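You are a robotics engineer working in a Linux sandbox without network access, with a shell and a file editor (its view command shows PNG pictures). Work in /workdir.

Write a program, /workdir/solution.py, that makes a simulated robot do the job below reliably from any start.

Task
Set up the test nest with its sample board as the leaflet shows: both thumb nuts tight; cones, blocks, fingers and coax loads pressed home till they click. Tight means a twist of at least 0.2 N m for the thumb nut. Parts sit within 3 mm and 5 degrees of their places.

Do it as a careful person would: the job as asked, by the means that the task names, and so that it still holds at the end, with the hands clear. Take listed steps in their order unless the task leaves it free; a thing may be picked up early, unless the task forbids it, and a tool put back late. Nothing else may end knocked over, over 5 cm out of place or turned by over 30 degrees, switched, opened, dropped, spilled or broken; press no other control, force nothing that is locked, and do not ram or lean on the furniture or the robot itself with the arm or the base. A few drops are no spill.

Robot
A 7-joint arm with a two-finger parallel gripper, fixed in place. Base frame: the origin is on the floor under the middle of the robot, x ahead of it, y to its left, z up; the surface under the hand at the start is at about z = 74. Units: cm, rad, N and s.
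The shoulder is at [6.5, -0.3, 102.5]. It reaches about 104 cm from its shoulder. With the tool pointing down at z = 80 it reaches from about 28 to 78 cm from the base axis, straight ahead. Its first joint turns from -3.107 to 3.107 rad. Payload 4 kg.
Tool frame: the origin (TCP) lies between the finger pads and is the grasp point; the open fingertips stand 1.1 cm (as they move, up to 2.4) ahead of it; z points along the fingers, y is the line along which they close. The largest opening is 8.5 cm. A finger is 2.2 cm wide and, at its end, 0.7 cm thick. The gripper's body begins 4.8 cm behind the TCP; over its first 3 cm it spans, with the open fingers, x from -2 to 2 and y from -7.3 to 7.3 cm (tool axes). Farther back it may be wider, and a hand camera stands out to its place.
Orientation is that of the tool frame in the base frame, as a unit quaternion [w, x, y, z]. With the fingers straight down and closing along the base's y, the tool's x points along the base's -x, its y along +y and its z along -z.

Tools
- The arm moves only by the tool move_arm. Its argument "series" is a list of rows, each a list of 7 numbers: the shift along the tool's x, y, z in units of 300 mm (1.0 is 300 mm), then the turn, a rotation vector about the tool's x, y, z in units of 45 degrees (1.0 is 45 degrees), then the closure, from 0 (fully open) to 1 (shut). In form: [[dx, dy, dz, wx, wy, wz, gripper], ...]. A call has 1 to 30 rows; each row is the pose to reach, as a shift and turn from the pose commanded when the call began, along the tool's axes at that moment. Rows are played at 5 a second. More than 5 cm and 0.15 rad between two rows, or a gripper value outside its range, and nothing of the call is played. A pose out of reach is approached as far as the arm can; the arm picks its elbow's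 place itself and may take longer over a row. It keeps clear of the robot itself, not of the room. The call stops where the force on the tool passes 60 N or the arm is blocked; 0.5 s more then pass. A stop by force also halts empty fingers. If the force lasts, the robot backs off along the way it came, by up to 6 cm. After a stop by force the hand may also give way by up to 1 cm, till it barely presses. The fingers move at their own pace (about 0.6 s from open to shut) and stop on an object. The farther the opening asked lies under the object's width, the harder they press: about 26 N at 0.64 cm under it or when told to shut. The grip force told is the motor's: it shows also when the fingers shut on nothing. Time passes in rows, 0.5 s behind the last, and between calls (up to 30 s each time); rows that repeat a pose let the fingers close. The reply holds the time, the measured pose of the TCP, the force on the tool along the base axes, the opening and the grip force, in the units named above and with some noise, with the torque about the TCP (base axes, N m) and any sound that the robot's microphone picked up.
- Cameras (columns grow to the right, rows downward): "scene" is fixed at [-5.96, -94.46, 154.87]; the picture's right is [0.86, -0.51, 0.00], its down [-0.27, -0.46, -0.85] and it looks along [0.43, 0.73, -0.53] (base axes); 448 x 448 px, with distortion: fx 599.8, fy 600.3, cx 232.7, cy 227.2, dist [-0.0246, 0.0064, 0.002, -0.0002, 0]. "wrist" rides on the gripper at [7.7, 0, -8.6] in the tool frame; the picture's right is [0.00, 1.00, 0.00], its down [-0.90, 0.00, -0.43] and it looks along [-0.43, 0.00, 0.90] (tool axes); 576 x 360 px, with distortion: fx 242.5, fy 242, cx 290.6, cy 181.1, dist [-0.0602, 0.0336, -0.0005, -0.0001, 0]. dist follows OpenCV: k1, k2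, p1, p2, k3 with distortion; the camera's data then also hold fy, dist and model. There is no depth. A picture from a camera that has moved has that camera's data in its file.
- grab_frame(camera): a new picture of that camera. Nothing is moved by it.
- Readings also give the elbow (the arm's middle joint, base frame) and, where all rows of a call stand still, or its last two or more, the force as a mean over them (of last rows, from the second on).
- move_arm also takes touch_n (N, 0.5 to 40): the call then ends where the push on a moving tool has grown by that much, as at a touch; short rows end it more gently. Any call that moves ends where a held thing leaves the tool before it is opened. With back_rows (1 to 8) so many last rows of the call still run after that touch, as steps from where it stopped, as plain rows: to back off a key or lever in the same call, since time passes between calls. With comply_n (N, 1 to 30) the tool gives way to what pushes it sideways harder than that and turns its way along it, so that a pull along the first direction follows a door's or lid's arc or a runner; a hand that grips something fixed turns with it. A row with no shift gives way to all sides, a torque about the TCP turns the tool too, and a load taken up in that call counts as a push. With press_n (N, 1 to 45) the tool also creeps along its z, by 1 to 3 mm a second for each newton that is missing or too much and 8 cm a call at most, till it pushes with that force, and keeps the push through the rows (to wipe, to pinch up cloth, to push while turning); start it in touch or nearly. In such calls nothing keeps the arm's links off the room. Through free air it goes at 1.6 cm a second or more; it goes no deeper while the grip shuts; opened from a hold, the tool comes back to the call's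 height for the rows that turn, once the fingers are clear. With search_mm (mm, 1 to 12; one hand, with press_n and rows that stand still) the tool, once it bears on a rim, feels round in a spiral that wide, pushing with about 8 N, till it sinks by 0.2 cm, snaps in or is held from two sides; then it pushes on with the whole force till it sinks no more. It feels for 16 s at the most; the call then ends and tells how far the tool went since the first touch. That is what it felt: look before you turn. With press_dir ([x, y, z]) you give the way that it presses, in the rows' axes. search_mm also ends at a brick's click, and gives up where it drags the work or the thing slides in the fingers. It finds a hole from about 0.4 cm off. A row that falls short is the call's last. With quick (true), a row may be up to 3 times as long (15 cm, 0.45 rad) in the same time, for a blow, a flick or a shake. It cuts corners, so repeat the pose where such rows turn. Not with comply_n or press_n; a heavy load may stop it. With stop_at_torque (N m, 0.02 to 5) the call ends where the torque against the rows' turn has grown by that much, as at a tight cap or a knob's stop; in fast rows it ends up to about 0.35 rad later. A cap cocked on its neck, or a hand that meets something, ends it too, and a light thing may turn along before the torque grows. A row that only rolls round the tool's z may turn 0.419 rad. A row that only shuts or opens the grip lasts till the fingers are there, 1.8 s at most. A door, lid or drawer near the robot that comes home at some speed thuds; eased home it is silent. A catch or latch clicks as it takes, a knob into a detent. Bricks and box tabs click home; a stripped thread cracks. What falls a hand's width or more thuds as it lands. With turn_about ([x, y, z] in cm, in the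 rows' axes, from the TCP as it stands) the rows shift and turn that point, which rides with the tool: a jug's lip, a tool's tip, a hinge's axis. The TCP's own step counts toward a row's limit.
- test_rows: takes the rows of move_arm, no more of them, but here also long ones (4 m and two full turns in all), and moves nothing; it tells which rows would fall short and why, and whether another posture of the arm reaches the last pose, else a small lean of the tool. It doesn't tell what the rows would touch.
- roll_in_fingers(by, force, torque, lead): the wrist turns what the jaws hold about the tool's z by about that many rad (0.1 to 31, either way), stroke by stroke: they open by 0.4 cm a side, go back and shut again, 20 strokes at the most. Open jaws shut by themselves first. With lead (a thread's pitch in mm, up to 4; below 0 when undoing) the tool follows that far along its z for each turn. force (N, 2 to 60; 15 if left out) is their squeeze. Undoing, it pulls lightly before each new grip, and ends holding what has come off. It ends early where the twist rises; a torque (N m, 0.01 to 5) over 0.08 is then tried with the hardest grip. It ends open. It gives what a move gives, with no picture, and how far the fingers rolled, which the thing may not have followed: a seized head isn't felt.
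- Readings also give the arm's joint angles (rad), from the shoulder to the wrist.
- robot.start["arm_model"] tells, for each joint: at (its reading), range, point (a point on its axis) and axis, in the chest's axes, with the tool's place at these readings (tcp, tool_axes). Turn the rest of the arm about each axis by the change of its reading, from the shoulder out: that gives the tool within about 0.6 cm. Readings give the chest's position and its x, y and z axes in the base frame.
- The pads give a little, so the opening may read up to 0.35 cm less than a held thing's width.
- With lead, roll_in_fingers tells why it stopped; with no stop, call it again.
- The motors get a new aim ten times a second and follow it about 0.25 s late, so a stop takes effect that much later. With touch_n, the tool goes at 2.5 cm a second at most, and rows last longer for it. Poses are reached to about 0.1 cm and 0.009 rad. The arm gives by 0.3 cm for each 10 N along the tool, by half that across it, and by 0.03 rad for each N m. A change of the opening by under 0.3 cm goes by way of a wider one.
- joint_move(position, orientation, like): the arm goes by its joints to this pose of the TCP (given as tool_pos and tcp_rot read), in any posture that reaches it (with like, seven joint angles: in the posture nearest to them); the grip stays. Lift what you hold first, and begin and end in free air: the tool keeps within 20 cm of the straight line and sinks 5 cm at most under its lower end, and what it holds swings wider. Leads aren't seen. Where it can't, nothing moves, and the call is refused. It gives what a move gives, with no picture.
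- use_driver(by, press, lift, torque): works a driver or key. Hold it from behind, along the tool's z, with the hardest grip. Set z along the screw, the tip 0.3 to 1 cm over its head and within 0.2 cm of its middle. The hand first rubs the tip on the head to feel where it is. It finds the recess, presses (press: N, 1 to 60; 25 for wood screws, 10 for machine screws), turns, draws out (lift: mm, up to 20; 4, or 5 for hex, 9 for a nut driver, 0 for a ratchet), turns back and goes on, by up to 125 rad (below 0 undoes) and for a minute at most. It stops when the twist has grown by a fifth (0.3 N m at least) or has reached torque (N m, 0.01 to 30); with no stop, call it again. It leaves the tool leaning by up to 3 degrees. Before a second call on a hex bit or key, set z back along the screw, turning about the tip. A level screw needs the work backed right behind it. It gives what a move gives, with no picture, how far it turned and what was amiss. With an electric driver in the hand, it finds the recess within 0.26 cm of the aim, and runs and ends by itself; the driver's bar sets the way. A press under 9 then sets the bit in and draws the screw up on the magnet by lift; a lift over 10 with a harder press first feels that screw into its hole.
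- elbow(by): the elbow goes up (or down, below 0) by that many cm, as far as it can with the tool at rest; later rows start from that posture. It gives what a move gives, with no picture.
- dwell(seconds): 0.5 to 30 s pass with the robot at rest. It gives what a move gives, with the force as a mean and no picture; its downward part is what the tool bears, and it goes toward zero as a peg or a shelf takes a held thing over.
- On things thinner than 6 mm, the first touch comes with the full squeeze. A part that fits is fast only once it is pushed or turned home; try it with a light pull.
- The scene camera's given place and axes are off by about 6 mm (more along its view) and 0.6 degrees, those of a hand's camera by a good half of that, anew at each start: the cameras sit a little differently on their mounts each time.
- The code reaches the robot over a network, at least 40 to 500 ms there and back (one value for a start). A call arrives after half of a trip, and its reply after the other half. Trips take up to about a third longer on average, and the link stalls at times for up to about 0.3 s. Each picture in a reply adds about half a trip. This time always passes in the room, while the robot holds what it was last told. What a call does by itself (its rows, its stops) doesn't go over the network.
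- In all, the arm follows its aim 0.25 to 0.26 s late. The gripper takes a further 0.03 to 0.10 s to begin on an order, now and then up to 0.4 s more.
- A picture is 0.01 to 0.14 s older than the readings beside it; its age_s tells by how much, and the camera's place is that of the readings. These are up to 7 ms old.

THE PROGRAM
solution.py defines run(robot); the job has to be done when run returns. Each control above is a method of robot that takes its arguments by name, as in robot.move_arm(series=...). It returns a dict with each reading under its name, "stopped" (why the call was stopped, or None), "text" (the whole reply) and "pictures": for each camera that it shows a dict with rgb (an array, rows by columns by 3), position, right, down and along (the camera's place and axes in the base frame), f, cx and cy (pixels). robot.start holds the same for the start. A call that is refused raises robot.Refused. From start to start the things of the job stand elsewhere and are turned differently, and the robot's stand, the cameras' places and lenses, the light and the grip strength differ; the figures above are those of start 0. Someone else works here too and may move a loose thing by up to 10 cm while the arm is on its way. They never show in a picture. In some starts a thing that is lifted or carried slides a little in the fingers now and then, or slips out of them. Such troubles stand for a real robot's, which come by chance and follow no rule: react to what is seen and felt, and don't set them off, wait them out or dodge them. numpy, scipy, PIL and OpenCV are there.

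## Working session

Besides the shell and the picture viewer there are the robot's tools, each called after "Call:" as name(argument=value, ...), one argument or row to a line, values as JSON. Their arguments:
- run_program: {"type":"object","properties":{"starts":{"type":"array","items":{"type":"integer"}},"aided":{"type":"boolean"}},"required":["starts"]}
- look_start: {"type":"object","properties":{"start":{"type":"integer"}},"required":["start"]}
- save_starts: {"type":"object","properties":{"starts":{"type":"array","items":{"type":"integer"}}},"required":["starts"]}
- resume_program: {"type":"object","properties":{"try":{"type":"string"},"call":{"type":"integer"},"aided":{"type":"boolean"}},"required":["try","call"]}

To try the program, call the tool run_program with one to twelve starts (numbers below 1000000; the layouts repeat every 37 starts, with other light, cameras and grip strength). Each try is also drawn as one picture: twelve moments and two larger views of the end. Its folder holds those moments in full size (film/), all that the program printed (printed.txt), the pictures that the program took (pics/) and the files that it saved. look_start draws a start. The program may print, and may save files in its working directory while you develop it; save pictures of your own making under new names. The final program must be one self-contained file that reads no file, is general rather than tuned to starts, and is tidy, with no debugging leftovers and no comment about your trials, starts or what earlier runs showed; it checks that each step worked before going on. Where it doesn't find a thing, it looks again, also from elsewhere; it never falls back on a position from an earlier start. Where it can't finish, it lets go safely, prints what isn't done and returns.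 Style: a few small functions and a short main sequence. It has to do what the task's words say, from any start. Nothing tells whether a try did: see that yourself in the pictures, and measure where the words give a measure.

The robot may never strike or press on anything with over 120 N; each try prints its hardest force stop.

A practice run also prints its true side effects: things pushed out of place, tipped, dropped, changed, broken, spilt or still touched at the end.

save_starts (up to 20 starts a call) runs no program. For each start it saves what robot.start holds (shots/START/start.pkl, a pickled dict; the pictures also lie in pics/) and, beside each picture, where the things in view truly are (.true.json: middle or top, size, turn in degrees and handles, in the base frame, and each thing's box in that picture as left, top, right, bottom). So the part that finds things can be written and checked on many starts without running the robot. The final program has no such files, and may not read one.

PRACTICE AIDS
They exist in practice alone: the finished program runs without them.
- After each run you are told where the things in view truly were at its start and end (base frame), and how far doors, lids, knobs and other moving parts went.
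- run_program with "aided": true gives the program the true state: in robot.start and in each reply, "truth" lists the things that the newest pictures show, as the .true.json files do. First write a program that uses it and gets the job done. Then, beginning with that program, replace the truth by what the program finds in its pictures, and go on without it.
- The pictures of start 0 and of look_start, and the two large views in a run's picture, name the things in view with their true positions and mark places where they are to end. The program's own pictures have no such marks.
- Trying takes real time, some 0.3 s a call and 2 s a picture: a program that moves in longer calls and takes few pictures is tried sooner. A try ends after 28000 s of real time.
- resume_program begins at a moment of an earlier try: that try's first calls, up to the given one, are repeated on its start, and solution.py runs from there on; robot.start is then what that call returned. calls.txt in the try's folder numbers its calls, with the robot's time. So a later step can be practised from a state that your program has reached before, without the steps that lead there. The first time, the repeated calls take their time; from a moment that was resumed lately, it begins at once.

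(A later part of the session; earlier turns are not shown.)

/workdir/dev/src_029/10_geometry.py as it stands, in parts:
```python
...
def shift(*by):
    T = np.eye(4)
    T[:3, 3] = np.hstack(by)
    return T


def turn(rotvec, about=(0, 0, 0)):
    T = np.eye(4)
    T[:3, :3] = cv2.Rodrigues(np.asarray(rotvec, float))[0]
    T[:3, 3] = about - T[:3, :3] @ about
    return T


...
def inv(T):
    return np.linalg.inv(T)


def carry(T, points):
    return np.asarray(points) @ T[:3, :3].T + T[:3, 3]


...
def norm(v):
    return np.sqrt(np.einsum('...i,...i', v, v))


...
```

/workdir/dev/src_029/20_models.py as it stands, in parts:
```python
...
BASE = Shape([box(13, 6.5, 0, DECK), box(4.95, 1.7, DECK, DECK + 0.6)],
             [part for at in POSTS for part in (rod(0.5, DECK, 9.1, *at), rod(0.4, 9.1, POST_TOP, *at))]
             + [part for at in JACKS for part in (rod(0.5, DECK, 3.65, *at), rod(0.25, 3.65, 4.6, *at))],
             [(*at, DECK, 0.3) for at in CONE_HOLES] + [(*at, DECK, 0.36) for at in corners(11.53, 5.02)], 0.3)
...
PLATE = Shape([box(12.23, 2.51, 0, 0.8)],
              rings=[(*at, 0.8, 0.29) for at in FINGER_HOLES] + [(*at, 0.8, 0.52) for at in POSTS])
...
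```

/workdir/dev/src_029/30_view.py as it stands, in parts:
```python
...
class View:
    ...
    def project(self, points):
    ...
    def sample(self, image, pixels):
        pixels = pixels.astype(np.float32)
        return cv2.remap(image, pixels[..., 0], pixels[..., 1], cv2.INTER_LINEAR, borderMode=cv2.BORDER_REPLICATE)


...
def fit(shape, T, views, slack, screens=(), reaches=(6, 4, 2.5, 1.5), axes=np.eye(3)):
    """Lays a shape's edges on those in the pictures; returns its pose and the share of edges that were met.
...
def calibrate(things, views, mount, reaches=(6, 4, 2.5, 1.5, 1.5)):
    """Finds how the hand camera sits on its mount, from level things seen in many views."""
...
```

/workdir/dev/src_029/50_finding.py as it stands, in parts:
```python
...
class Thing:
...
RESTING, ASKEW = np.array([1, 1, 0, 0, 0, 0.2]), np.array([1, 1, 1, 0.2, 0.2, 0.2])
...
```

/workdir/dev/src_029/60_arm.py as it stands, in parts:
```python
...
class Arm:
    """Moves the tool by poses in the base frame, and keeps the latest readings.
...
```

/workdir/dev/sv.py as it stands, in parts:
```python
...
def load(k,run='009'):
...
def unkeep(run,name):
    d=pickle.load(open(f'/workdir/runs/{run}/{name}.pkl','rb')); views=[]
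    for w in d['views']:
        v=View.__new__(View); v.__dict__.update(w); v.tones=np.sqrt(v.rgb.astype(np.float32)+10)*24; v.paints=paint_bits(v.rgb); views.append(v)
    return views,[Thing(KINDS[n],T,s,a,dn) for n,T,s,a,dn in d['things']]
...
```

View /workdir/v/a.png

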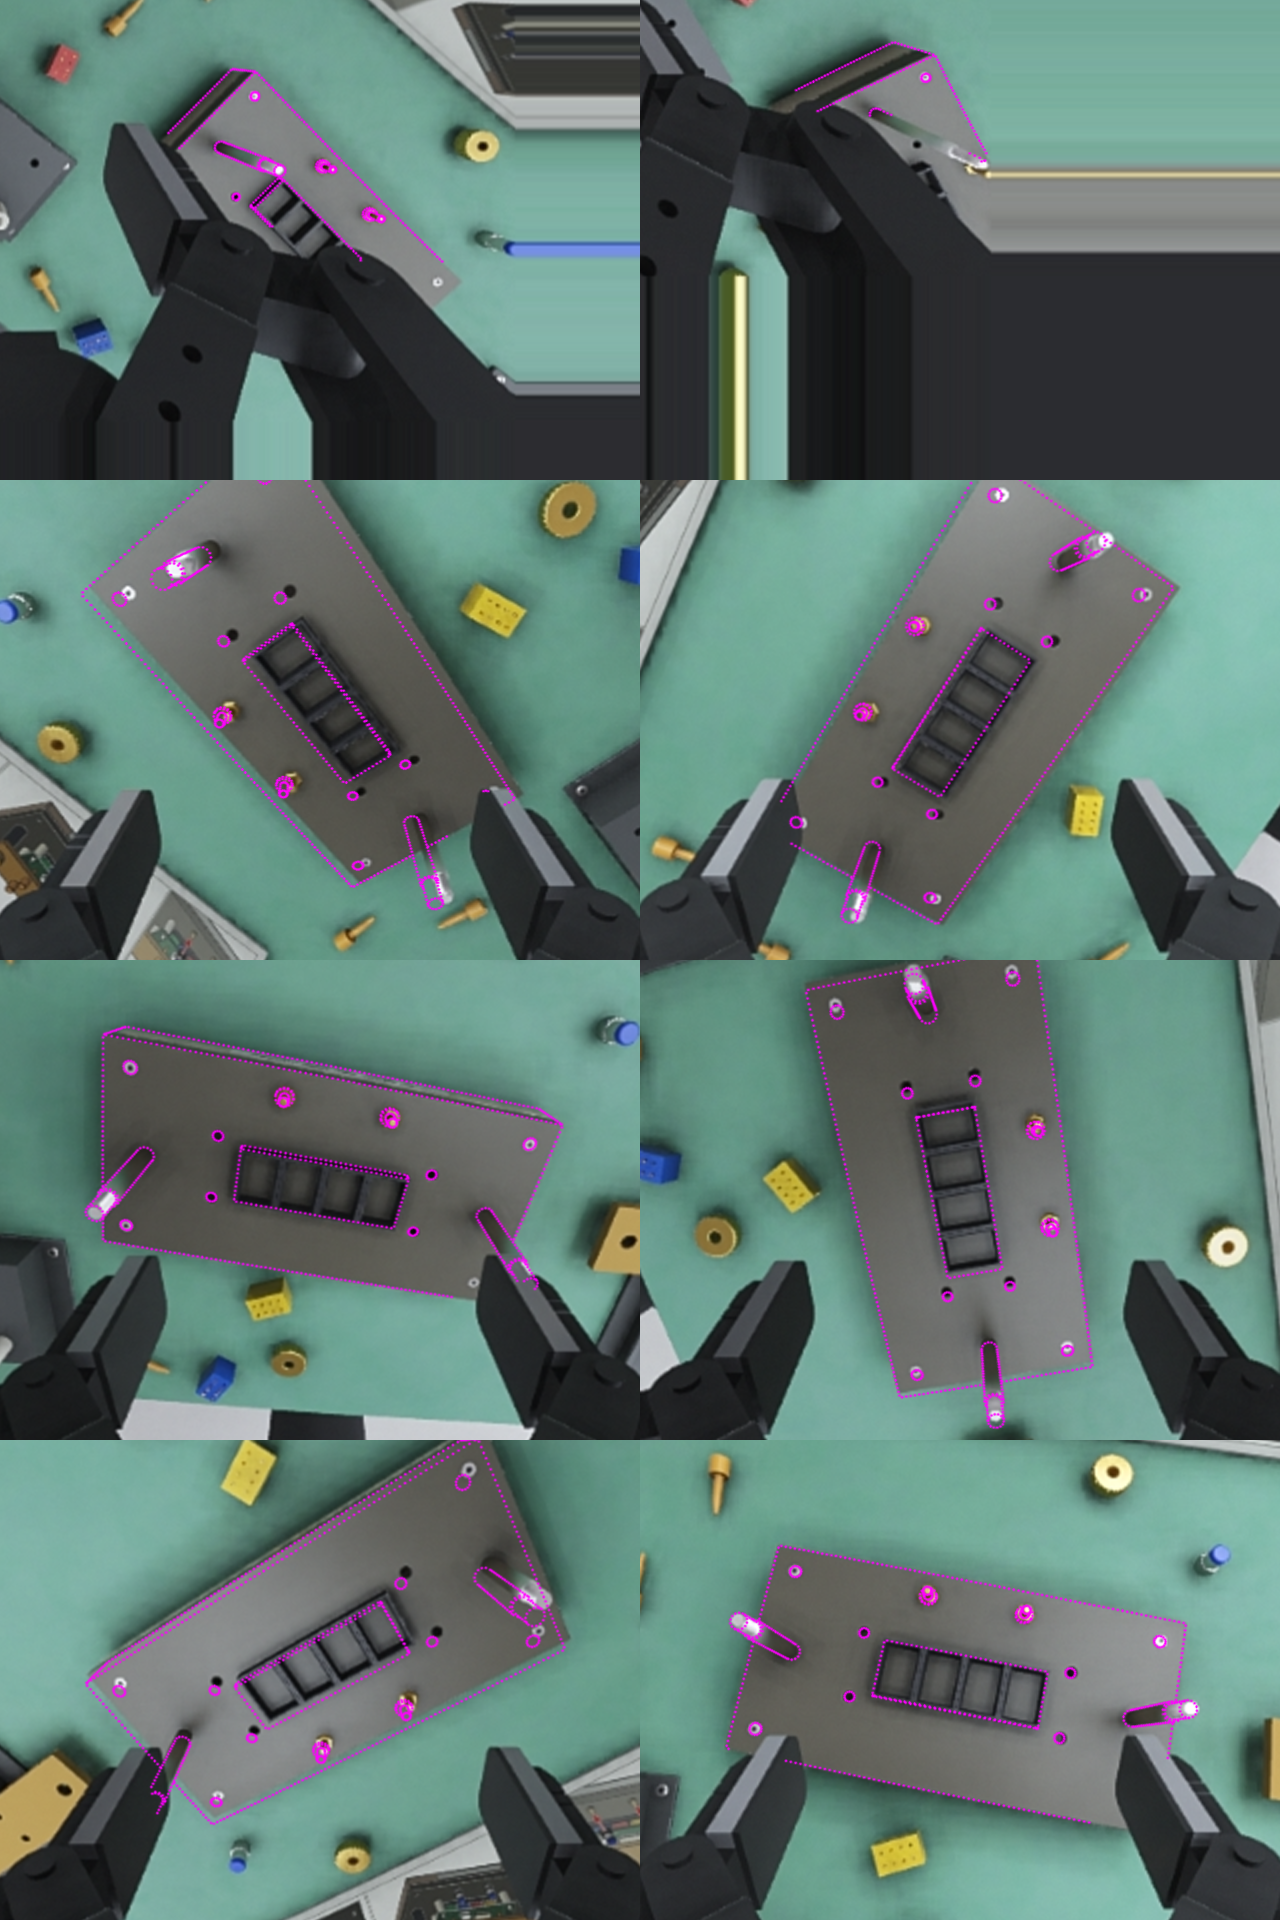

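```bash
cd /workdir; nproc; cat > dev/t41.py <<'E'
exec(open('/workdir/dev/sv.py').read())
import multiprocessing as mp
st=pickle.load(open('shots/0/start.pkl','rb'))
class R: start=st
def trace(a): pass
told=Arm(R).told_mount
def score(base,views): return [fit(BASE,base.pose,[v],RESTING,(),())[1] for v in views]
OPTS={'old':[(6,4,2.5,1.5,1.5)],'wide':[(12,9,6,4,2.5,1.5,1.5)],'wide2':[(16,12,12,9,6,4,2.5,1.5,1.5)],'twice':[(12,9,6,4,2.5,1.5)]*2}
def one(a):
    run,seed=a
    views,things=unkeep(run,'001_survey'); base=things[0]
    n=len(views)-6
    ref=inv(views[0].tool)@views[0].pose
    for _ in range(3): ref=calibrate([base],views,ref,(16,12,9,6,4,2.5,1.5,1.5))
    P0=base.pose.copy(); s0=min(score(base,views[n:]))
    rng=np.random.default_rng(seed+len(run)+int(run.split('start')[1]))
    m0=told if seed==0 else ref@shift(rng.normal(0,.5,3))@turn(rng.normal(0,np.radians(.5),3))
    for v in views: v.pose=v.tool@m0
    g=Thing(base.kind,fit(BASE,P0,views[:n],RESTING)[0])
    m1=calibrate([g],views[:n],m0)
    out=[]
    for name,seq in OPTS.items():
        for v in views: v.pose=v.tool@m1
        b=Thing(base.kind,g.pose.copy()); m=m1
        for r in seq: m=calibrate([b],views,m,r)
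        out.append(norm(m[:3,3]-ref[:3,3]))
    return run,seed,ref[:3,3],s0,norm(m1[:3,3]-ref[:3,3]),np.array(out)
runs=[os.path.basename(os.path.dirname(f)) for f in sorted(glob.glob('runs/02[789]_start*/001_survey.pkl'))]
t=time.time()
with mp.Pool(os.cpu_count()) as p: res=p.map(one,[(r,s) for s in range(3) for r in runs])
for r in res:
    if r[1]==0 or r[-1].max()>.05: print(*r)
print(list(OPTS),(np.array([r[-1] for r in res])>.08).sum(0),len(res),time.time()-t)
E
timeout 560 python3 dev/t41.py
```

```text
2
027_start112 0 [ 7.55  0.11 -8.42] 0.6563919001239422 0.17856402661583257 [0. 0. 0. 0.]
027_start119 0 [ 7.69 -0.09 -8.59] 0.6750453432742939 0.07468534506657425 [0. 0. 0. 0.]
027_start121 0 [ 7.82  0.06 -8.46] 0.5146776418949426 0.24357375909175555 [0. 0. 0. 0.]
027_start123 0 [ 7.87 -0.06 -8.95] 0.6713377431267255 0.2518005661433239 [0. 0. 0. 0.]
027_start125 0 [ 7.88  0.11 -8.61] 0.6653010913184787 0.35436365755845406 [0. 0. 0. 0.]
027_start130 0 [ 7.6   0.4  -8.63] 0.6830523366951161 0.12112099708579423 [0. 0. 0. 0.]
027_start131 0 [ 7.86 -0.28 -9.07] 0.7098681006829991 0.1144979840990302 [0. 0. 0. 0.]
027_start134 0 [ 7.67 -0.27 -8.46] 0.6127409181645583 0.1497298739123479 [0. 0. 0. 0.]
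027_start138 0 [ 7.74  0.09 -8.8 ] 0.6993106597880293 0.16465722827071888 [0. 0. 0. 0.]
027_start141 0 [ 7.62  0.23 -8.86] 0.7170826765384277 0.12405706129559375 [0. 0. 0. 0.]
028_start114 0 [ 7.38 -0.07 -8.27] 0.730212343585459 0.07686827731586943 [0. 0. 0. 0.]
028_start116 0 [ 7.32  0.58 -8.16] 0.6905025549745013 0.01695717825257581 [0. 0. 0. 0.]
028_start118 0 [ 7.7   0.27 -8.64] 0.7104122752527929 0.08035632648209225 [0. 0. 0. 0.]
028_start126 0 [ 8.22  0.05 -8.69] 0.6770046982649875 0.2848184721989148 [0. 0. 0. 0.]
028_start129 0 [ 7.6  -0.22 -8.8 ] 0.6925913621160714 0.035980745391821146 [0. 0. 0. 0.]
028_start132 0 [ 8.01 -0.17 -8.74] 0.7237950806350676 0.06779501449389841 [0. 0. 0. 0.]
028_start133 0 [ 7.44  0.53 -8.55] 0.6861483553426696 0.12511649535768463 [0. 0. 0. 0.]
028_start134 0 [ 7.65 -0.28 -8.47] 0.614798401476961 0.24027079028857196 [0. 0. 0. 0.]
028_start135 0 [ 8.05 -0.25 -8.71] 0.6741404574925564 0.02063574219632831 [0.   0.   0.   0.01]
028_start136 0 [ 8.13 -0.22 -9.14] 0.7059950590658766 0.058925070456419516 [0. 0. 0. 0.]
029_start137 0 [ 7.5   0.29 -8.86] 0.7136313834754237 0.19630426397504855 [0. 0. 0. 0.]
029_start139 0 [ 7.21  0.21 -8.08] 0.710914702871271 0.231056628390951 [0. 0. 0. 0.]
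029_start140 0 [ 7.47  0.21 -8.92] 0.733402656268237 0.13049167633161604 [0. 0. 0. 0.]
029_start142 0 [ 7.74 -0.11 -8.94] 0.7368787459755501 0.09199819628533547 [0. 0. 0. 0.]
029_start143 0 [ 7.49  0.11 -8.25] 0.6543754869452547 0.1402981030006724 [0. 0. 0. 0.]
029_start144 0 [ 7.78  0.37 -9.11] 0.6807069664210615 0.23845746041542007 [0. 0. 0. 0.]
029_start145 0 [ 7.75 -0.02 -9.59] 0.586744578098346 0.37364058047493537 [0. 0. 0. 0.]
029_start146 0 [ 7.64  0.08 -8.73] 0.7188624613307434 0.043224235226234246 [0. 0. 0. 0.]
029_start147 0 [ 7.97  0.16 -8.74] 0.7037526507351788 0.13619153760357786 [0. 0. 0. 0.]
029_start168 0 [ 7.46 -0.18 -8.35] 0.676310705295598 0.23538707278650473 [0.   0.   0.   0.01]
027_start112 1 [ 7.55  0.11 -8.42] 0.6563919001239422 0.7944368798239322 [0.61 0.   0.   0.  ]
027_start123 1 [ 7.87 -0.06 -8.95] 0.6713377431267255 1.4148821000852905 [0.95 0.   0.   0.  ]
027_start125 1 [ 7.88  0.11 -8.61] 0.6653010913184787 0.8921729554064928 [0.12 0.   0.   0.  ]
027_start130 1 [ 7.6   0.4  -8.63] 0.6830523366951161 1.5318531161721853 [1.25 0.4  0.   0.  ]
027_start138 1 [ 7.74  0.09 -8.8 ] 0.6993106597880293 3.1423501431912135 [3.19 3.15 2.65 2.74]
028_start114 1 [ 7.38 -0.07 -8.27] 0.730212343585459 1.5752959830488156 [1.24 0.8  0.   0.  ]
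028_start129 1 [ 7.6  -0.22 -8.8 ] 0.6925913621160714 1.5737840050108058 [0.91 0.   0.   0.  ]
028_start135 1 [ 8.05 -0.25 -8.71] 0.6741404574925564 0.6814458689712974 [0.59 0.   0.   0.01]
029_start142 1 [ 7.74 -0.11 -8.94] 0.7368787459755501 0.5879166402373934 [0.54 0.   0.   0.  ]
029_start144 1 [ 7.78  0.37 -9.11] 0.6807069664210615 1.7401025618660266 [0.55 0.   0.   0.  ]
029_start145 1 [ 7.75 -0.02 -9.59] 0.586744578098346 1.0141362366943938 [0.67 0.   0.   0.  ]
027_start121 2 [ 7.82  0.06 -8.46] 0.5146776418949426 0.9902500313954995 [0.44 0.   0.   0.  ]
027_start141 2 [ 7.62  0.23 -8.86] 0.7170826765384277 1.1528825729007979 [0.56 0.   0.   0.  ]
028_start126 2 [ 8.22  0.05 -8.69] 0.6770046982649875 1.5420481073005217 [0.61 0.   0.   0.  ]
029_start137 2 [ 7.5   0.29 -8.86] 0.7136313834754237 1.873640254576367 [1.65 0.69 0.   0.  ]
029_start144 2 [ 7.78  0.37 -9.11] 0.6807069664210615 1.6263638240282792 [1.52 0.   0.   0.  ]
['old', 'wide', 'wide2', 'twice'] [16  4  1  1] 90 175.56102681159973
```

```bash
cd /workdir; cat src/70_planning.py src/40_kinematics.py
```

```text
# ---------------------------------------------------------------- room for the hand

COLUMN = Thing(Kind('robot', 0, Shape(rods=[rod(7, -5, 36)], step=1), [], []), shift(*SHOULDER[:2], BENCH))


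class Room:
    """The things that the hand has to keep clear of, and the tool poses in which a grasp has come to nothing.

    Walls stand just beyond the bench's far side and its left end.
    """

    def __init__(self, things, outline, tried=()):
        self.things, self.outline, self.tried = [*things, COLUMN], outline, tried
        self.points = np.vstack([thing.skin for thing in self.things])
        middles = (outline + np.roll(outline, 1, 0)) / 2
        outward = unit(middles - outline.mean(0))
        far = outward[np.argmin(((middles - SHOULDER[:2]) * outward).sum(1))] * -1
        self.walls = np.array([far, (-far[1], far[0])]).T
        self.wall_places = (outline @ self.walls).max(0) + 1.5

    def clearance(self, T, opening, far=1.5):
        """The gap between the hand and the nearest thing, up to far."""
        boxes = hand_boxes(opening)
        local = carry(inv(T), self.points[norm(self.points - carry(T, (0, 0, -14))) < 24 + far])
        gap = far
        for part in boxes[:8], boxes[8:]:
            near = local[((local > part[:, :, 0].min(0) - far) & (local < part[:, :, 1].max(0) + far)).all(1)]
            over = np.abs(near[:, None] - part.mean(2)) - (part[:, :, 1] - part[:, :, 0]) / 2
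            gap = min(gap, (norm(np.maximum(over, 0)) + np.minimum(over.max(2), 0)).min(initial=far))
        tips, body = carry(T, box_corners(boxes[[0, 1, 4, 5]])), carry(T, box_corners(boxes[8:]))
        to_walls = (self.wall_places - body[:, :2] @ self.walls).min()
        return min(gap, self.gap(tips, far), body[:, 2].min() - BENCH, to_walls)

    def gap(self, points, far=1.5):
        """The gap between some points and the nearest thing, up to far."""
        middle = points.mean(0)
        reach = norm(points - middle).max() + far
        return min([far] + [thing.distance(points).min() for thing in self.things
                            if norm(thing.at - middle) < thing.shape.radius + reach])


def box_corners(boxes):
    return np.vstack([boxes[:, range(3), sides] for sides in itertools.product((0, 1), repeat=3)])


def lowest_fingertip(T, opening):
    return carry(T, box_corners(hand_boxes(opening)[:8]))[:, 2].min()


def raised(T, z):
    """The joint angles for a pose lifted to a height, and drawn in or out as far as the arm needs; or None."""
    outward = unit((T[:3, 3] - SHOULDER) * (1, 1, 0))
    for radial in 0, -1, -2, 2, -4, 4, -7, 7, -11, -16, -22:
        q = joints_for(shift(radial * outward + (z - T[2, 3]) * Z) @ T, [0.05 * (radial == 0)] * 6 + [1])
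        if q is not None:
            return q
    return None


def route(start, goal, room, opening, load=()):
    """Rows that lead up, across and down clear of all things.

    Load holds the points of a held thing; that is carried low, and climbs on its way where it can.
    """
    def gap(T, headroom=0.0, far=2.5):
        points = carry(T, load) if len(load) else np.zeros((0, 3))
        below = min(points[:, 2].min(initial=np.inf), lowest_fingertip(T, opening)) - BENCH
        return min(room.clearance(T, opening, far), room.gap(points, far) if len(load) else far, below - headroom)

    ends = min(gap(start), gap(goal)) - 0.1
    for lift, climb in itertools.product((0, 1.5, 3, 6, 9, 13, 18, 24, 31), (9, 6, 3, 0) if len(load) else (0,)):
        height = max(start[2, 3], goal[2, 3]) + lift
        q0, q1 = raised(start, height - climb), raised(goal, height)
        if q0 is None or q1 is None or height - climb < start[2, 3]:
            continue
        A, B = pose_for(q0), pose_for(q1)
        count = int(max(np.abs(q1 - q0).max() / 0.13, apart(A, B)[0] / 4)) + 2
        while True:
            across = [pose_for(q) for q in np.linspace(q0, q1, count)]
            if all(len(steps_between(*pair)) == 1 for pair in itertools.pairwise(across)):
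                break
            count += 1
        up, down = (steps_between(*leg) if apart(*leg)[0] > 0.01 else [] for leg in ((start, A), (B, goal)))
        needed = min(2.4, 0.4 * apart(start, goal)[0] + 8 * apart(start, goal)[1])
        headroom = 3.5 * (apart(start, goal)[0] > 12)
        if all(gap(T, headroom) > needed for T in across) and all(gap(T) > min(ends, 1) for T in up + down):
            return up, across[1:], down
    return None


# ---------------------------------------------------------------- ways to take a thing and to leave it

@dataclass(eq=False)
class Grip:
    """Two opposite faces or lines of a thing: the frame's y crosses them, half gives their extent in x and z.

    The fingertips stay above floor; fits tells whether the thing can be put into its seat like that.
    """
    frame: np.ndarray
    width: float
    half: tuple
    floor: float = -9.0
    fits: bool = True


@dataclass(eq=False)
class Plan:
    """A grasp (the tool's pose in the thing's frame), and the thing's poses where it is taken and left."""
    grasp: np.ndarray
    width: float
    opening: float
    source: np.ndarray
    cost: float
    target: np.ndarray = None
    short: float = 0.0
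    staging: bool = False
    failures: int = 0


def across(z0, z1, width, floor=-9.0):
    return Grip(shift(0, 0, (z0 + z1) / 2), width, (0, (z1 - z0) / 2), floor)


def endwise(z0, z1):
    return Grip(shift(0, 0, (z0 + z1) / 2) @ turn(HALF / 2 * X), z1 - z0, (0.05, 0.05), fits=False)


GRIPS = {CONE: [across(0.4, 2.7, 1.4, 0.35), across(1.3, 2.5, 1.4, 0.35), endwise(-1, 3.8)],
         BLOCK: [Grip(shift(0, 0, 1.5), 2.8, (0.9, 0.6), 0.85),
                 Grip(shift(0, 0, 1.06), 2.8, (0.7, 0.8), fits=False),
                 Grip(shift(0, 0, 1.06) @ SIDEWAYS, 1.8, (0.8, 0.8), fits=False),
                 replace(endwise(0, 2.6), half=(0.5, 0.9))],
         BOARD: [Grip(shift(-1.4, 0, 0.5) @ spin, 3.2, (0.8, 0.2), 0.24) for spin in (UPRIGHT, SIDEWAYS)],
         SLEEVE: [across(2.5, 5, 2.18, 2.2), endwise(0, 5)],
         PLATE: [Grip(shift(x, 0, 0.4), 5.02, (0.8, 0.4), -0.5, x == 0) for x in (0, 3, 6)],
         NUT: [across(0.55, 1.5, 2.76, 0.3)],
         FINGER: [across(0, 1.37, 1.38, -1.2), endwise(-2.9, 1.37)],
         LOAD: [across(0.2, 1.05, 1.44, 0.15), replace(across(1.2, 2.33, 1.23), fits=False), endwise(0, 2.33)]}
OFFSETS = np.array(list(itertools.product(np.arange(-1.2, 1.21, 0.1), [0], np.arange(-0.3, 2.01, 0.05))))
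CONTACT = np.array(list(itertools.product(np.linspace(-1, 1, 5), [0], np.linspace(-1, 1, 9))))
ANY_PITCH = range(-165, 181, 15)
FINGERTIP_GAP, RELEASE_GAP = 0.1, 0.35
# Tweaks of a grasp for tight places: a shift along the pads, a rise over the bench, a skew about the upright.
PLAIN = [(0, 0, 0)]
SHIFTED = [(-0.5, 0, 0), (0.5, 0, 0), (-0.8, 0, 0), (0.8, 0, 0), (0, 0.3, 0)]
SKEWED = [(side, rise, skew) for skew in (-0.25, 0.25, -0.5, 0.5) for side, rise, _ in PLAIN + SHIFTED[2:]]


def spins(kind):
    return [turn(angle * Z) for angle in np.arange(0, FULL - 1e-6, kind.period or FULL / 24)]


def is_steep(tool):
    return tool[2, 2] < -0.45 and abs(tool[2, 1]) < 0.45


def levelled(thing):
    """A thing's pose; a round one that does not stand is turned about its axis till its y is level."""
    T = thing.pose
    return T if thing.kind.period or abs(T[2, 2]) > 0.97 else T @ turn(heading(T[2]) * Z)


def reachable(*poses):
    return all(joints_for(T) is not None for T in poses)


def seat_in_pads(grip, attitude, side, floors):
    """Shifts the tool till its pads cover a grip best; gives the grasp and the share that is covered.

    The fingertips stay above the floors, each an upward direction in the thing's frame and a height along it.
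    """
    offsets = OFFSETS[np.abs(OFFSETS[:, 0] - side) < 0.05] if side else OFFSETS
    frame = grip.frame @ attitude
    tips = carry(frame, offsets[:, None] + [(a, b * (grip.width / 2 + 1.2), 0) for a, b in corners(1.1, 1)])
    offsets = offsets[np.all([(tips @ up).min(1) > height - 1e-6 for up, height in floors], 0)]
    if not len(offsets):
        return frame, 0.0
    x, _, z = np.moveaxis(CONTACT * (grip.half[0], 0, grip.half[1]) @ attitude[:3, :3] - offsets[:, None], 2, 0)
    cover = (np.clip((1.05 - np.abs(x)) / 0.25, 0, 1) * np.clip((-z - 0.05) / 0.25, 0, 1)).mean(1)
    best = np.argmax(cover - 0.08 * np.abs(offsets[:, 0]) - 0.03 * np.abs(offsets[:, 2] - 0.9))
    return frame @ shift(offsets[best] - fingertip(grip.width) * Z), cover[best]


def floor_ahead(shape, grip, pointing, rest):
    """The floor that the fingertips will meet in the nest, or where the thing is put down in a given rest."""
    if rest is None or shape is BOARD:
        return Z, 0.25 if shape is FINGER and pointing[2] < -0.95 else grip.floor
    up = rest[2, :3]
    if abs(up[2]) < 0.5:
        up = -unit(pointing * (np.abs(up) if shape is BLOCK else (1, 1, 0)))
    return up, (shape.skin @ up).min() + FINGERTIP_GAP


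def ways_to_take(thing, room, pitches, rest=None, tweaks=PLAIN):
    """Yields plans for taking a thing to its seat or to a rest, with the tool at one of these angles to its grip."""
    grips = [grip for grip in GRIPS[thing.shape] if grip.fits or rest is not None]
    pitches = [pitch for pitch in pitches if pitch >= 0 or thing.kind.period]
    for grip, spin, pitch, roll, (side, rise, skew) in itertools.product(
            grips, spins(thing.kind), np.radians(pitches), (0, HALF), tweaks):
        source = turn(skew * Z, carry(thing.pose, grip.frame[:3, 3])) @ levelled(thing) @ spin
        attitude = turn(pitch * Y) @ DOWN @ turn(roll * Z)
        tool, pointing = source @ grip.frame @ attitude, (grip.frame @ attitude)[:3, 2]
        if not is_steep(tool) or tool[2, 0] < -0.45:
            continue
        ahead = floor_ahead(thing.shape, grip, pointing, rest)
        if pointing @ ahead[0] > -0.45 or joints_for(backed(tool, 1.5), 0.1) is None:
            continue
        bench = source[2, :3], BENCH + FINGERTIP_GAP + rise - source[2, 3]
        grasp, cover = seat_in_pads(grip, attitude, side, [bench, ahead])
        tool = source @ grasp
        if cover < (0.4 if rest is None else 0.25) or not reachable(tool, backed(tool, 6), lifted(tool, 2)):
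            continue
        repeats = sum(np.less(apart(tool, T), (0.6, 0.5)).all() for T in room.tried)
        if repeats > 1:
            continue
        skin = carry(inv(tool), thing.skin)
        span = 2 * np.abs(skin[np.abs(skin[:, 0]) < 1.2, 1]).max() if skew else grip.width
        awkward = 2 * abs(skew) + 3 * abs(tool[2, 1]) * (abs(source[2, 2]) < 0.5) + 1.5 * (1 + tool[2, 2])
        awkward += 0.5 * (not thing.kind.period and not grip.fits) + 0.1 * abs(grip.frame[0, 3]) + repeats
        for gap in 0.55, 0.3:
            free = min(room.clearance(backed(tool, by), span + 2 * gap) for by in (0, 2, 6))
            if free > 0.12:
                cost = 1 - cover + 0.25 / free + 2 * (0.55 - gap) + awkward
                yield Plan(grasp, grip.width, span + 2 * gap, source, cost)
                break


def ways_to_leave(plan, kind, goal, floor, stroke, room):
    """Yields (cost, target, short) for each way of bringing a held thing down to a goal over a given stroke."""
    opening = plan.width + 2 * RELEASE_GAP
    for spin in spins(kind):
        tool = goal @ spin @ plan.grasp
        if not is_steep(tool):
            continue
        short = max(0.0, floor + FINGERTIP_GAP - lowest_fingertip(tool, opening))
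        tool = lifted(tool, short)
        if short < 1.4 and reachable(tool, lifted(tool, stroke + 2), backed(tool, 3)):
            free = min(room.clearance(lifted(tool, 0.15), plan.width),
                       *(room.clearance(T, opening) for T in (lifted(tool, 0.15), lifted(tool, 2), backed(tool, 2))))
            if free > 0.12:
                strain = np.abs(joints_for(tool)[[4, 6]]) @ (0.1, 0.05)
                yield 0.25 / free + 1.5 * (1 + tool[2, 2]) + short + strain, goal @ spin, short


def best_plan(takes, kind, goal, floor, stroke, room):
    """The cheapest of the plans that can also leave the thing at a goal, or None."""
    leaves, best = {}, None
    for plan in sorted(takes, key=lambda plan: plan.cost):
        key = plan.grasp.round(2).tobytes()
        if key not in leaves and len(leaves) < 12:
            leaves[key] = list(ways_to_leave(plan, kind, goal, floor, stroke, room))
        first = joints_for(plan.source @ plan.grasp)
        for cost, target, short in leaves.get(key, ()):
            cost += plan.cost + 0.04 * abs(joints_for(lifted(target @ plan.grasp, short))[6] - first[6])
            if best is None or cost < best.cost:
                best = replace(plan, cost=cost, target=target, short=short)
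    return best


@dataclass(eq=False)
class Seat:
    """Where a part belongs on its host, and how far above that it first meets the nest."""
    kind: Kind
    host: str
    pose: np.ndarray
    stroke: float


def plan_fitting(thing, seat, goal, room):
    """A plan that takes a thing straight to its seat, or None."""
    pitches = [0] if is_upright(thing.pose) else [] if thing.shape is NUT else [-45, -30, 30, 45]
    floor = goal[2, 3] if thing.shape is FINGER else BENCH
    for tweaks in [PLAIN] if thing.shape is NUT else [PLAIN, SHIFTED[:2]]:
        plan = best_plan(ways_to_take(thing, room, pitches, None, tweaks), thing.kind, goal, floor, seat.stroke, room)
        if plan and plan.cost < 5:
            return plan
    return None


def free_spots(kind, room, near):
    """Places on the bench within easy reach that have room all round, the best first."""
    cells = np.array(list(itertools.product(*[np.arange(-70, 70, 3.0)] * 2, [0]))) + (*SHOULDER[:2], BENCH)
    reach = norm((cells - SHOULDER)[:, :2])
    cells = cells[(reach > 34) & (reach < 66)]
    edge = [within(room.outline, cell) for cell in cells]
    free = np.minimum(cKDTree(room.points[:, :2]).query(cells[:, :2])[0], edge) - kind.shape.radius
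    worth = np.minimum(free, 8) - 0.04 * norm(cells - near) - 0.1 * np.abs(norm((cells - SHOULDER)[:, :2]) - 54)
    spots = []
    for k in np.argsort(-worth):
        if free[k] > 1.5 and len(spots) < 4 and all(norm(cells[k] - spot) > 10 for spot in spots):
            spots.append(cells[k])
    return spots


def stagings(thing, room, rest, spots, tweaks=PLAIN):
    """Yields plans that put a thing down in a given rest; one that lies is left pointing across the arm."""
    takes = list(ways_to_take(thing, room, ANY_PITCH, rest, tweaks))
    yaws = np.radians([100, -100, 125, -125, 75, -75] if thing.kind.period or abs(rest[2, 2]) < 0.5 else [0])
    for spot, yaw in itertools.product(spots if takes else (), yaws):
        stage = shift(spot) @ turn((heading(spot - SHOULDER) + yaw) * Z) @ rest
        plan = best_plan(takes, thing.kind, stage, BENCH, 1, room)
        if plan and plan.short < 0.3:
            yield replace(plan, staging=True)


def plan_staging(thing, seat, goal, room):
    """A plan that puts a thing down where the next grasp can fit it, or at least turn it further upright; or None."""
    rests = [rest for rest in attitudes(thing.kind) if thing.shape not in (CONE, FINGER) or abs(rest[2, 2]) < 0.5]
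    rests = rests[:1] + [rest for rest in rests[1:] if rest[2, 2] > thing.pose[2, 2] - 0.5]
    spots = free_spots(thing.kind, room, goal[:3, 3])
    for tweaks, rest in itertools.product((PLAIN, SHIFTED, SKEWED) if thing.kind.small else (PLAIN, SHIFTED), rests):
        for plan in stagings(thing, room, rest, spots, tweaks):
            staged = Thing(thing.kind, plan.target)
            onward = (stagings(staged, room, other, spots) for other in rests if other[2, 2] > rest[2, 2] + 0.5)
            if plan_fitting(staged, seat, goal, room) or any(itertools.chain(*onward)):
                return plan
    return None


def plan_dragging(thing, room):
    """Where to lay the shut fingertips on a thing, and the slide that draws it to a handier place; or None."""
    skin = thing.skin
    top = np.r_[thing.at[:2], skin[norm((skin - thing.at)[:, :2]) < 1.5, 2].max()]
    higher = cKDTree(room.points[room.points[:, 2] > skin[:, 2].min() + 0.4])
    tight, slides = min(room.gap(skin + 0.3 * Z), 0) - 0.15, []
    for way in circle(0, 0, 0, 1, 0.26)[1]:
        for slide in np.arange(0.5, 8.1, 0.5)[:, None] * way:
            if room.gap(skin + slide + 0.3 * Z) < tight or within(room.outline, top + slide) < 3:
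                break
            remote = max(0, abs(norm((top + slide - SHOULDER)[:2]) - 50) - 10)
            slides.append((min(higher.query(skin + slide)[0].min(), 3) + 0.1 * norm(slide) - 0.4 * remote, slide))
    slides = [slide for _, slide in sorted(slides, key=lambda pair: -pair[0])[:30] if norm(slide) > 0.9]
    for slide, tilt, yaw in itertools.product(slides, (0, 0.3, 0.6), np.arange(0, FULL, FULL / 12)):
        T = shift(top) @ turn(yaw * Z) @ turn(-tilt * Y) @ DOWN @ shift(0.9 * (tilt > 0), 0, -fingertip(0))
        poses = [T, shift(slide / 2) @ T, shift(slide) @ T, lifted(T, 1.5), backed(lifted(T, 1.5), 3)]
        if reachable(*poses) and all(room.clearance(pose, 0) > 0.1 for pose in poses):
            return T, slide
    return None


# ---------------------------------------------------------------- the arm's reach and the hand's shape

SHOULDER = np.array([6.0, 0.0, 102.5])
UPPER_ARM, FOREARM, HAND_LENGTH = 42.1, 31.45, 30.95
JOINT_ROOM = np.array([[-2.6, 2.6], [-0.6, 1.9], [-1, 1], [0.22, 2.47], [-1.9, 1.9], [0.13, 1.92], [-2.75, 2.75]])
DOWN = turn(np.pi * X)
FULL_OPENING = 8.54


def joints_for(T, spare=0.0):
    """The joint angles that reach a pose with the elbow up, or None; spare is how far they may leave their room."""
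    wrist = T[:3, 3] - HAND_LENGTH * T[:3, 2] - SHOULDER
    span = norm(wrist)
    cosine = (span ** 2 - UPPER_ARM ** 2 - FOREARM ** 2) / (2 * UPPER_ARM * FOREARM)
    if abs(cosine) > 1:
        return None
    swing, bend = heading(wrist), np.arccos(cosine)
    lean = np.arccos(wrist[2] / span) - np.arctan2(FOREARM * np.sin(bend), UPPER_ARM + FOREARM * cosine)
    M = (turn(swing * Z) @ turn((lean + bend) * Y)).T[:3, :3] @ T[:3, :3]
    twist, flex, roll = heading(M[:, 2]), np.arccos(np.clip(M[2, 2], -1, 1)), np.arctan2(-M[2, 1], M[2, 0])
    q = np.array([swing, lean, 0, bend, -twist, flex, -roll])
    return q if ((q > JOINT_ROOM[:, 0] - spare) & (q < JOINT_ROOM[:, 1] + spare)).all() else None


def pose_for(q):
    return (shift(SHOULDER) @ turn(q[0] * Z) @ turn(q[1] * Y) @ shift(UPPER_ARM * Z) @ turn(q[3] * Y)
            @ shift(FOREARM * Z) @ turn(-q[4] * Z) @ turn(q[5] * Y) @ turn((np.pi - q[6]) * Z) @ shift(HAND_LENGTH * Z))


def fingertip(opening):
    """How far the fingertips stand ahead of the TCP."""
    return np.interp(opening, (0, 1.3, 2.1, 3.4, 4.5, 5.55, 6.8, 7.7, 8.54),
                     (2.39, 2.45, 2.43, 2.33, 2.18, 1.99, 1.68, 1.41, 1.1))


def hand_boxes(opening, margin=0.0):
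    """The hand as boxes in the tool frame; the margin is added to all but the fingers."""
    half, tip = opening / 2, fingertip(opening)
    finger = np.array([(-1.1, 1.1, half, half + 0.75, tip - 3.8, tip),
                       (-0.8, 0.8, half + 0.7, half + 1.35, tip - 4.2, tip - 0.6),
                       (-1.45, 1.45, half - 0.1, half + 1.7, tip - 5.3, tip - 3.7),
                       (-1.45, 1.45, half, half + 3.3, tip - 6.5, tip - 4.4)])
    body = np.array([(-2, 2, -max(half + 4, 5.5), max(half + 4, 5.5), -7.0, tip - 5.8),
                     (-2, 2, -7.4, 7.4, -10, -6.5), (-3.9, 3.9, -3.9, 3.9, -21, -10.2),
                     (-5.5, -3, -2.5, 2.5, -12.4, -8.6), (3, 7.9, -4.7, 4.7, -17.2, -14.1),
                     (6.4, 9.9, -1.4, 1.4, -12, -8.6), (3, 7, -1, 1, -13.3, -10.6), (-5, 5, -5, 5, -36, -21)])
    body += margin * np.tile([-1, 1], 3)
    return np.vstack([finger, finger[:, [0, 1, 3, 2, 4, 5]] * (1, 1, -1, -1, 1, 1), body]).reshape(-1, 3, 2)
```

```bash
cd /workdir; python3 - <<'E'
import glob,re,collections
c=collections.Counter(); n=0
for f in sorted(glob.glob('runs/0[12]*_start*/log.txt')):
    L=open(f).read().split('\n'); 
    if not L[0].startswith('survey'): continue
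    n+=1; part=None; out=[]
    for l in L:
        m=re.match(r'([a-z ]+) (direct|staging)',l)
        if m: part=m.group(1)
        if l.startswith('MISHAP') and ('left the tool' in l or 'slipped' in l): out.append(part)
    if out: print(f.split('/')[1],out); c.update(p.split()[-1] for p in out if p)
print(n,c)
E
cat > dev/t42.py <<'E'
exec(open('/workdir/dev/sv.py').read())
rows=[]
for n in ['048_see','049_see','053_see','054_see','055_hold']:
    views,things=unkeep('029_start146',n); v=views[0]
    p=[t for t in things if t.shape is PLATE][-1]
    if n=='048_see' or n=='049_see': p=[t for t in things if t.shape is PLATE][0]
    xs,ys=np.meshgrid(np.arange(-13,13,.025),np.arange(-3,3,.025))
    pts=carry(p.pose,np.column_stack([xs.ravel(),ys.ravel(),0*xs.ravel()+.8]))
    im=v.sample(v.rgb.astype(np.float32),v.project(pts).reshape(*xs.shape,2))
    g=im-cv2.GaussianBlur(im,(0,0),25)
    rows.append(np.hstack([im,np.clip(128+12*cv2.GaussianBlur(g,(0,0),3),0,255)]))
cv2.imwrite('v/a.png',np.vstack(rows)[...,::-1])
E
python3 dev/t42.py
```

```text
019_start3 ['sleeve']
019_start4 ['finger']
019_start5 ['yellow block']
019_start9 ['cone']
020_start15 ['board', 'finger', 'load']
020_start17 ['cone']
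020_start19 ['board', 'board']
020_start21 ['cone', 'blue block', 'nut']
020_start24 ['cone']
021_start25 ['finger']
021_start27 ['board', 'sleeve']
021_start31 ['sleeve']
021_start32 ['sleeve']
021_start33 ['plate']
022_start32 ['yellow block', 'finger']
023_start38 ['finger']
023_start46 ['cone']
023_start59 ['cone', 'sleeve']
023_start63 ['finger']
024_start76 ['cone']
027_start112 ['load']
027_start130 ['red block']
027_start131 ['green block', 'green block', 'nut', 'nut']
027_start141 ['board', 'board']
028_start114 ['nut', 'nut']
028_start116 ['green block', 'nut', 'finger']
028_start132 ['finger']
029_start139 ['finger']
029_start140 ['nut']
029_start146 ['plate']
91 Counter({'finger': 9, 'block': 7, 'cone': 7, 'nut': 7, 'board': 6, 'sleeve': 5, 'load': 2, 'plate': 2})[ WARN:0@0.700] global loadsave.cpp:1063 imwrite_ Unsupported depth image for selected encoder is fallbacked to CV_8U.
```

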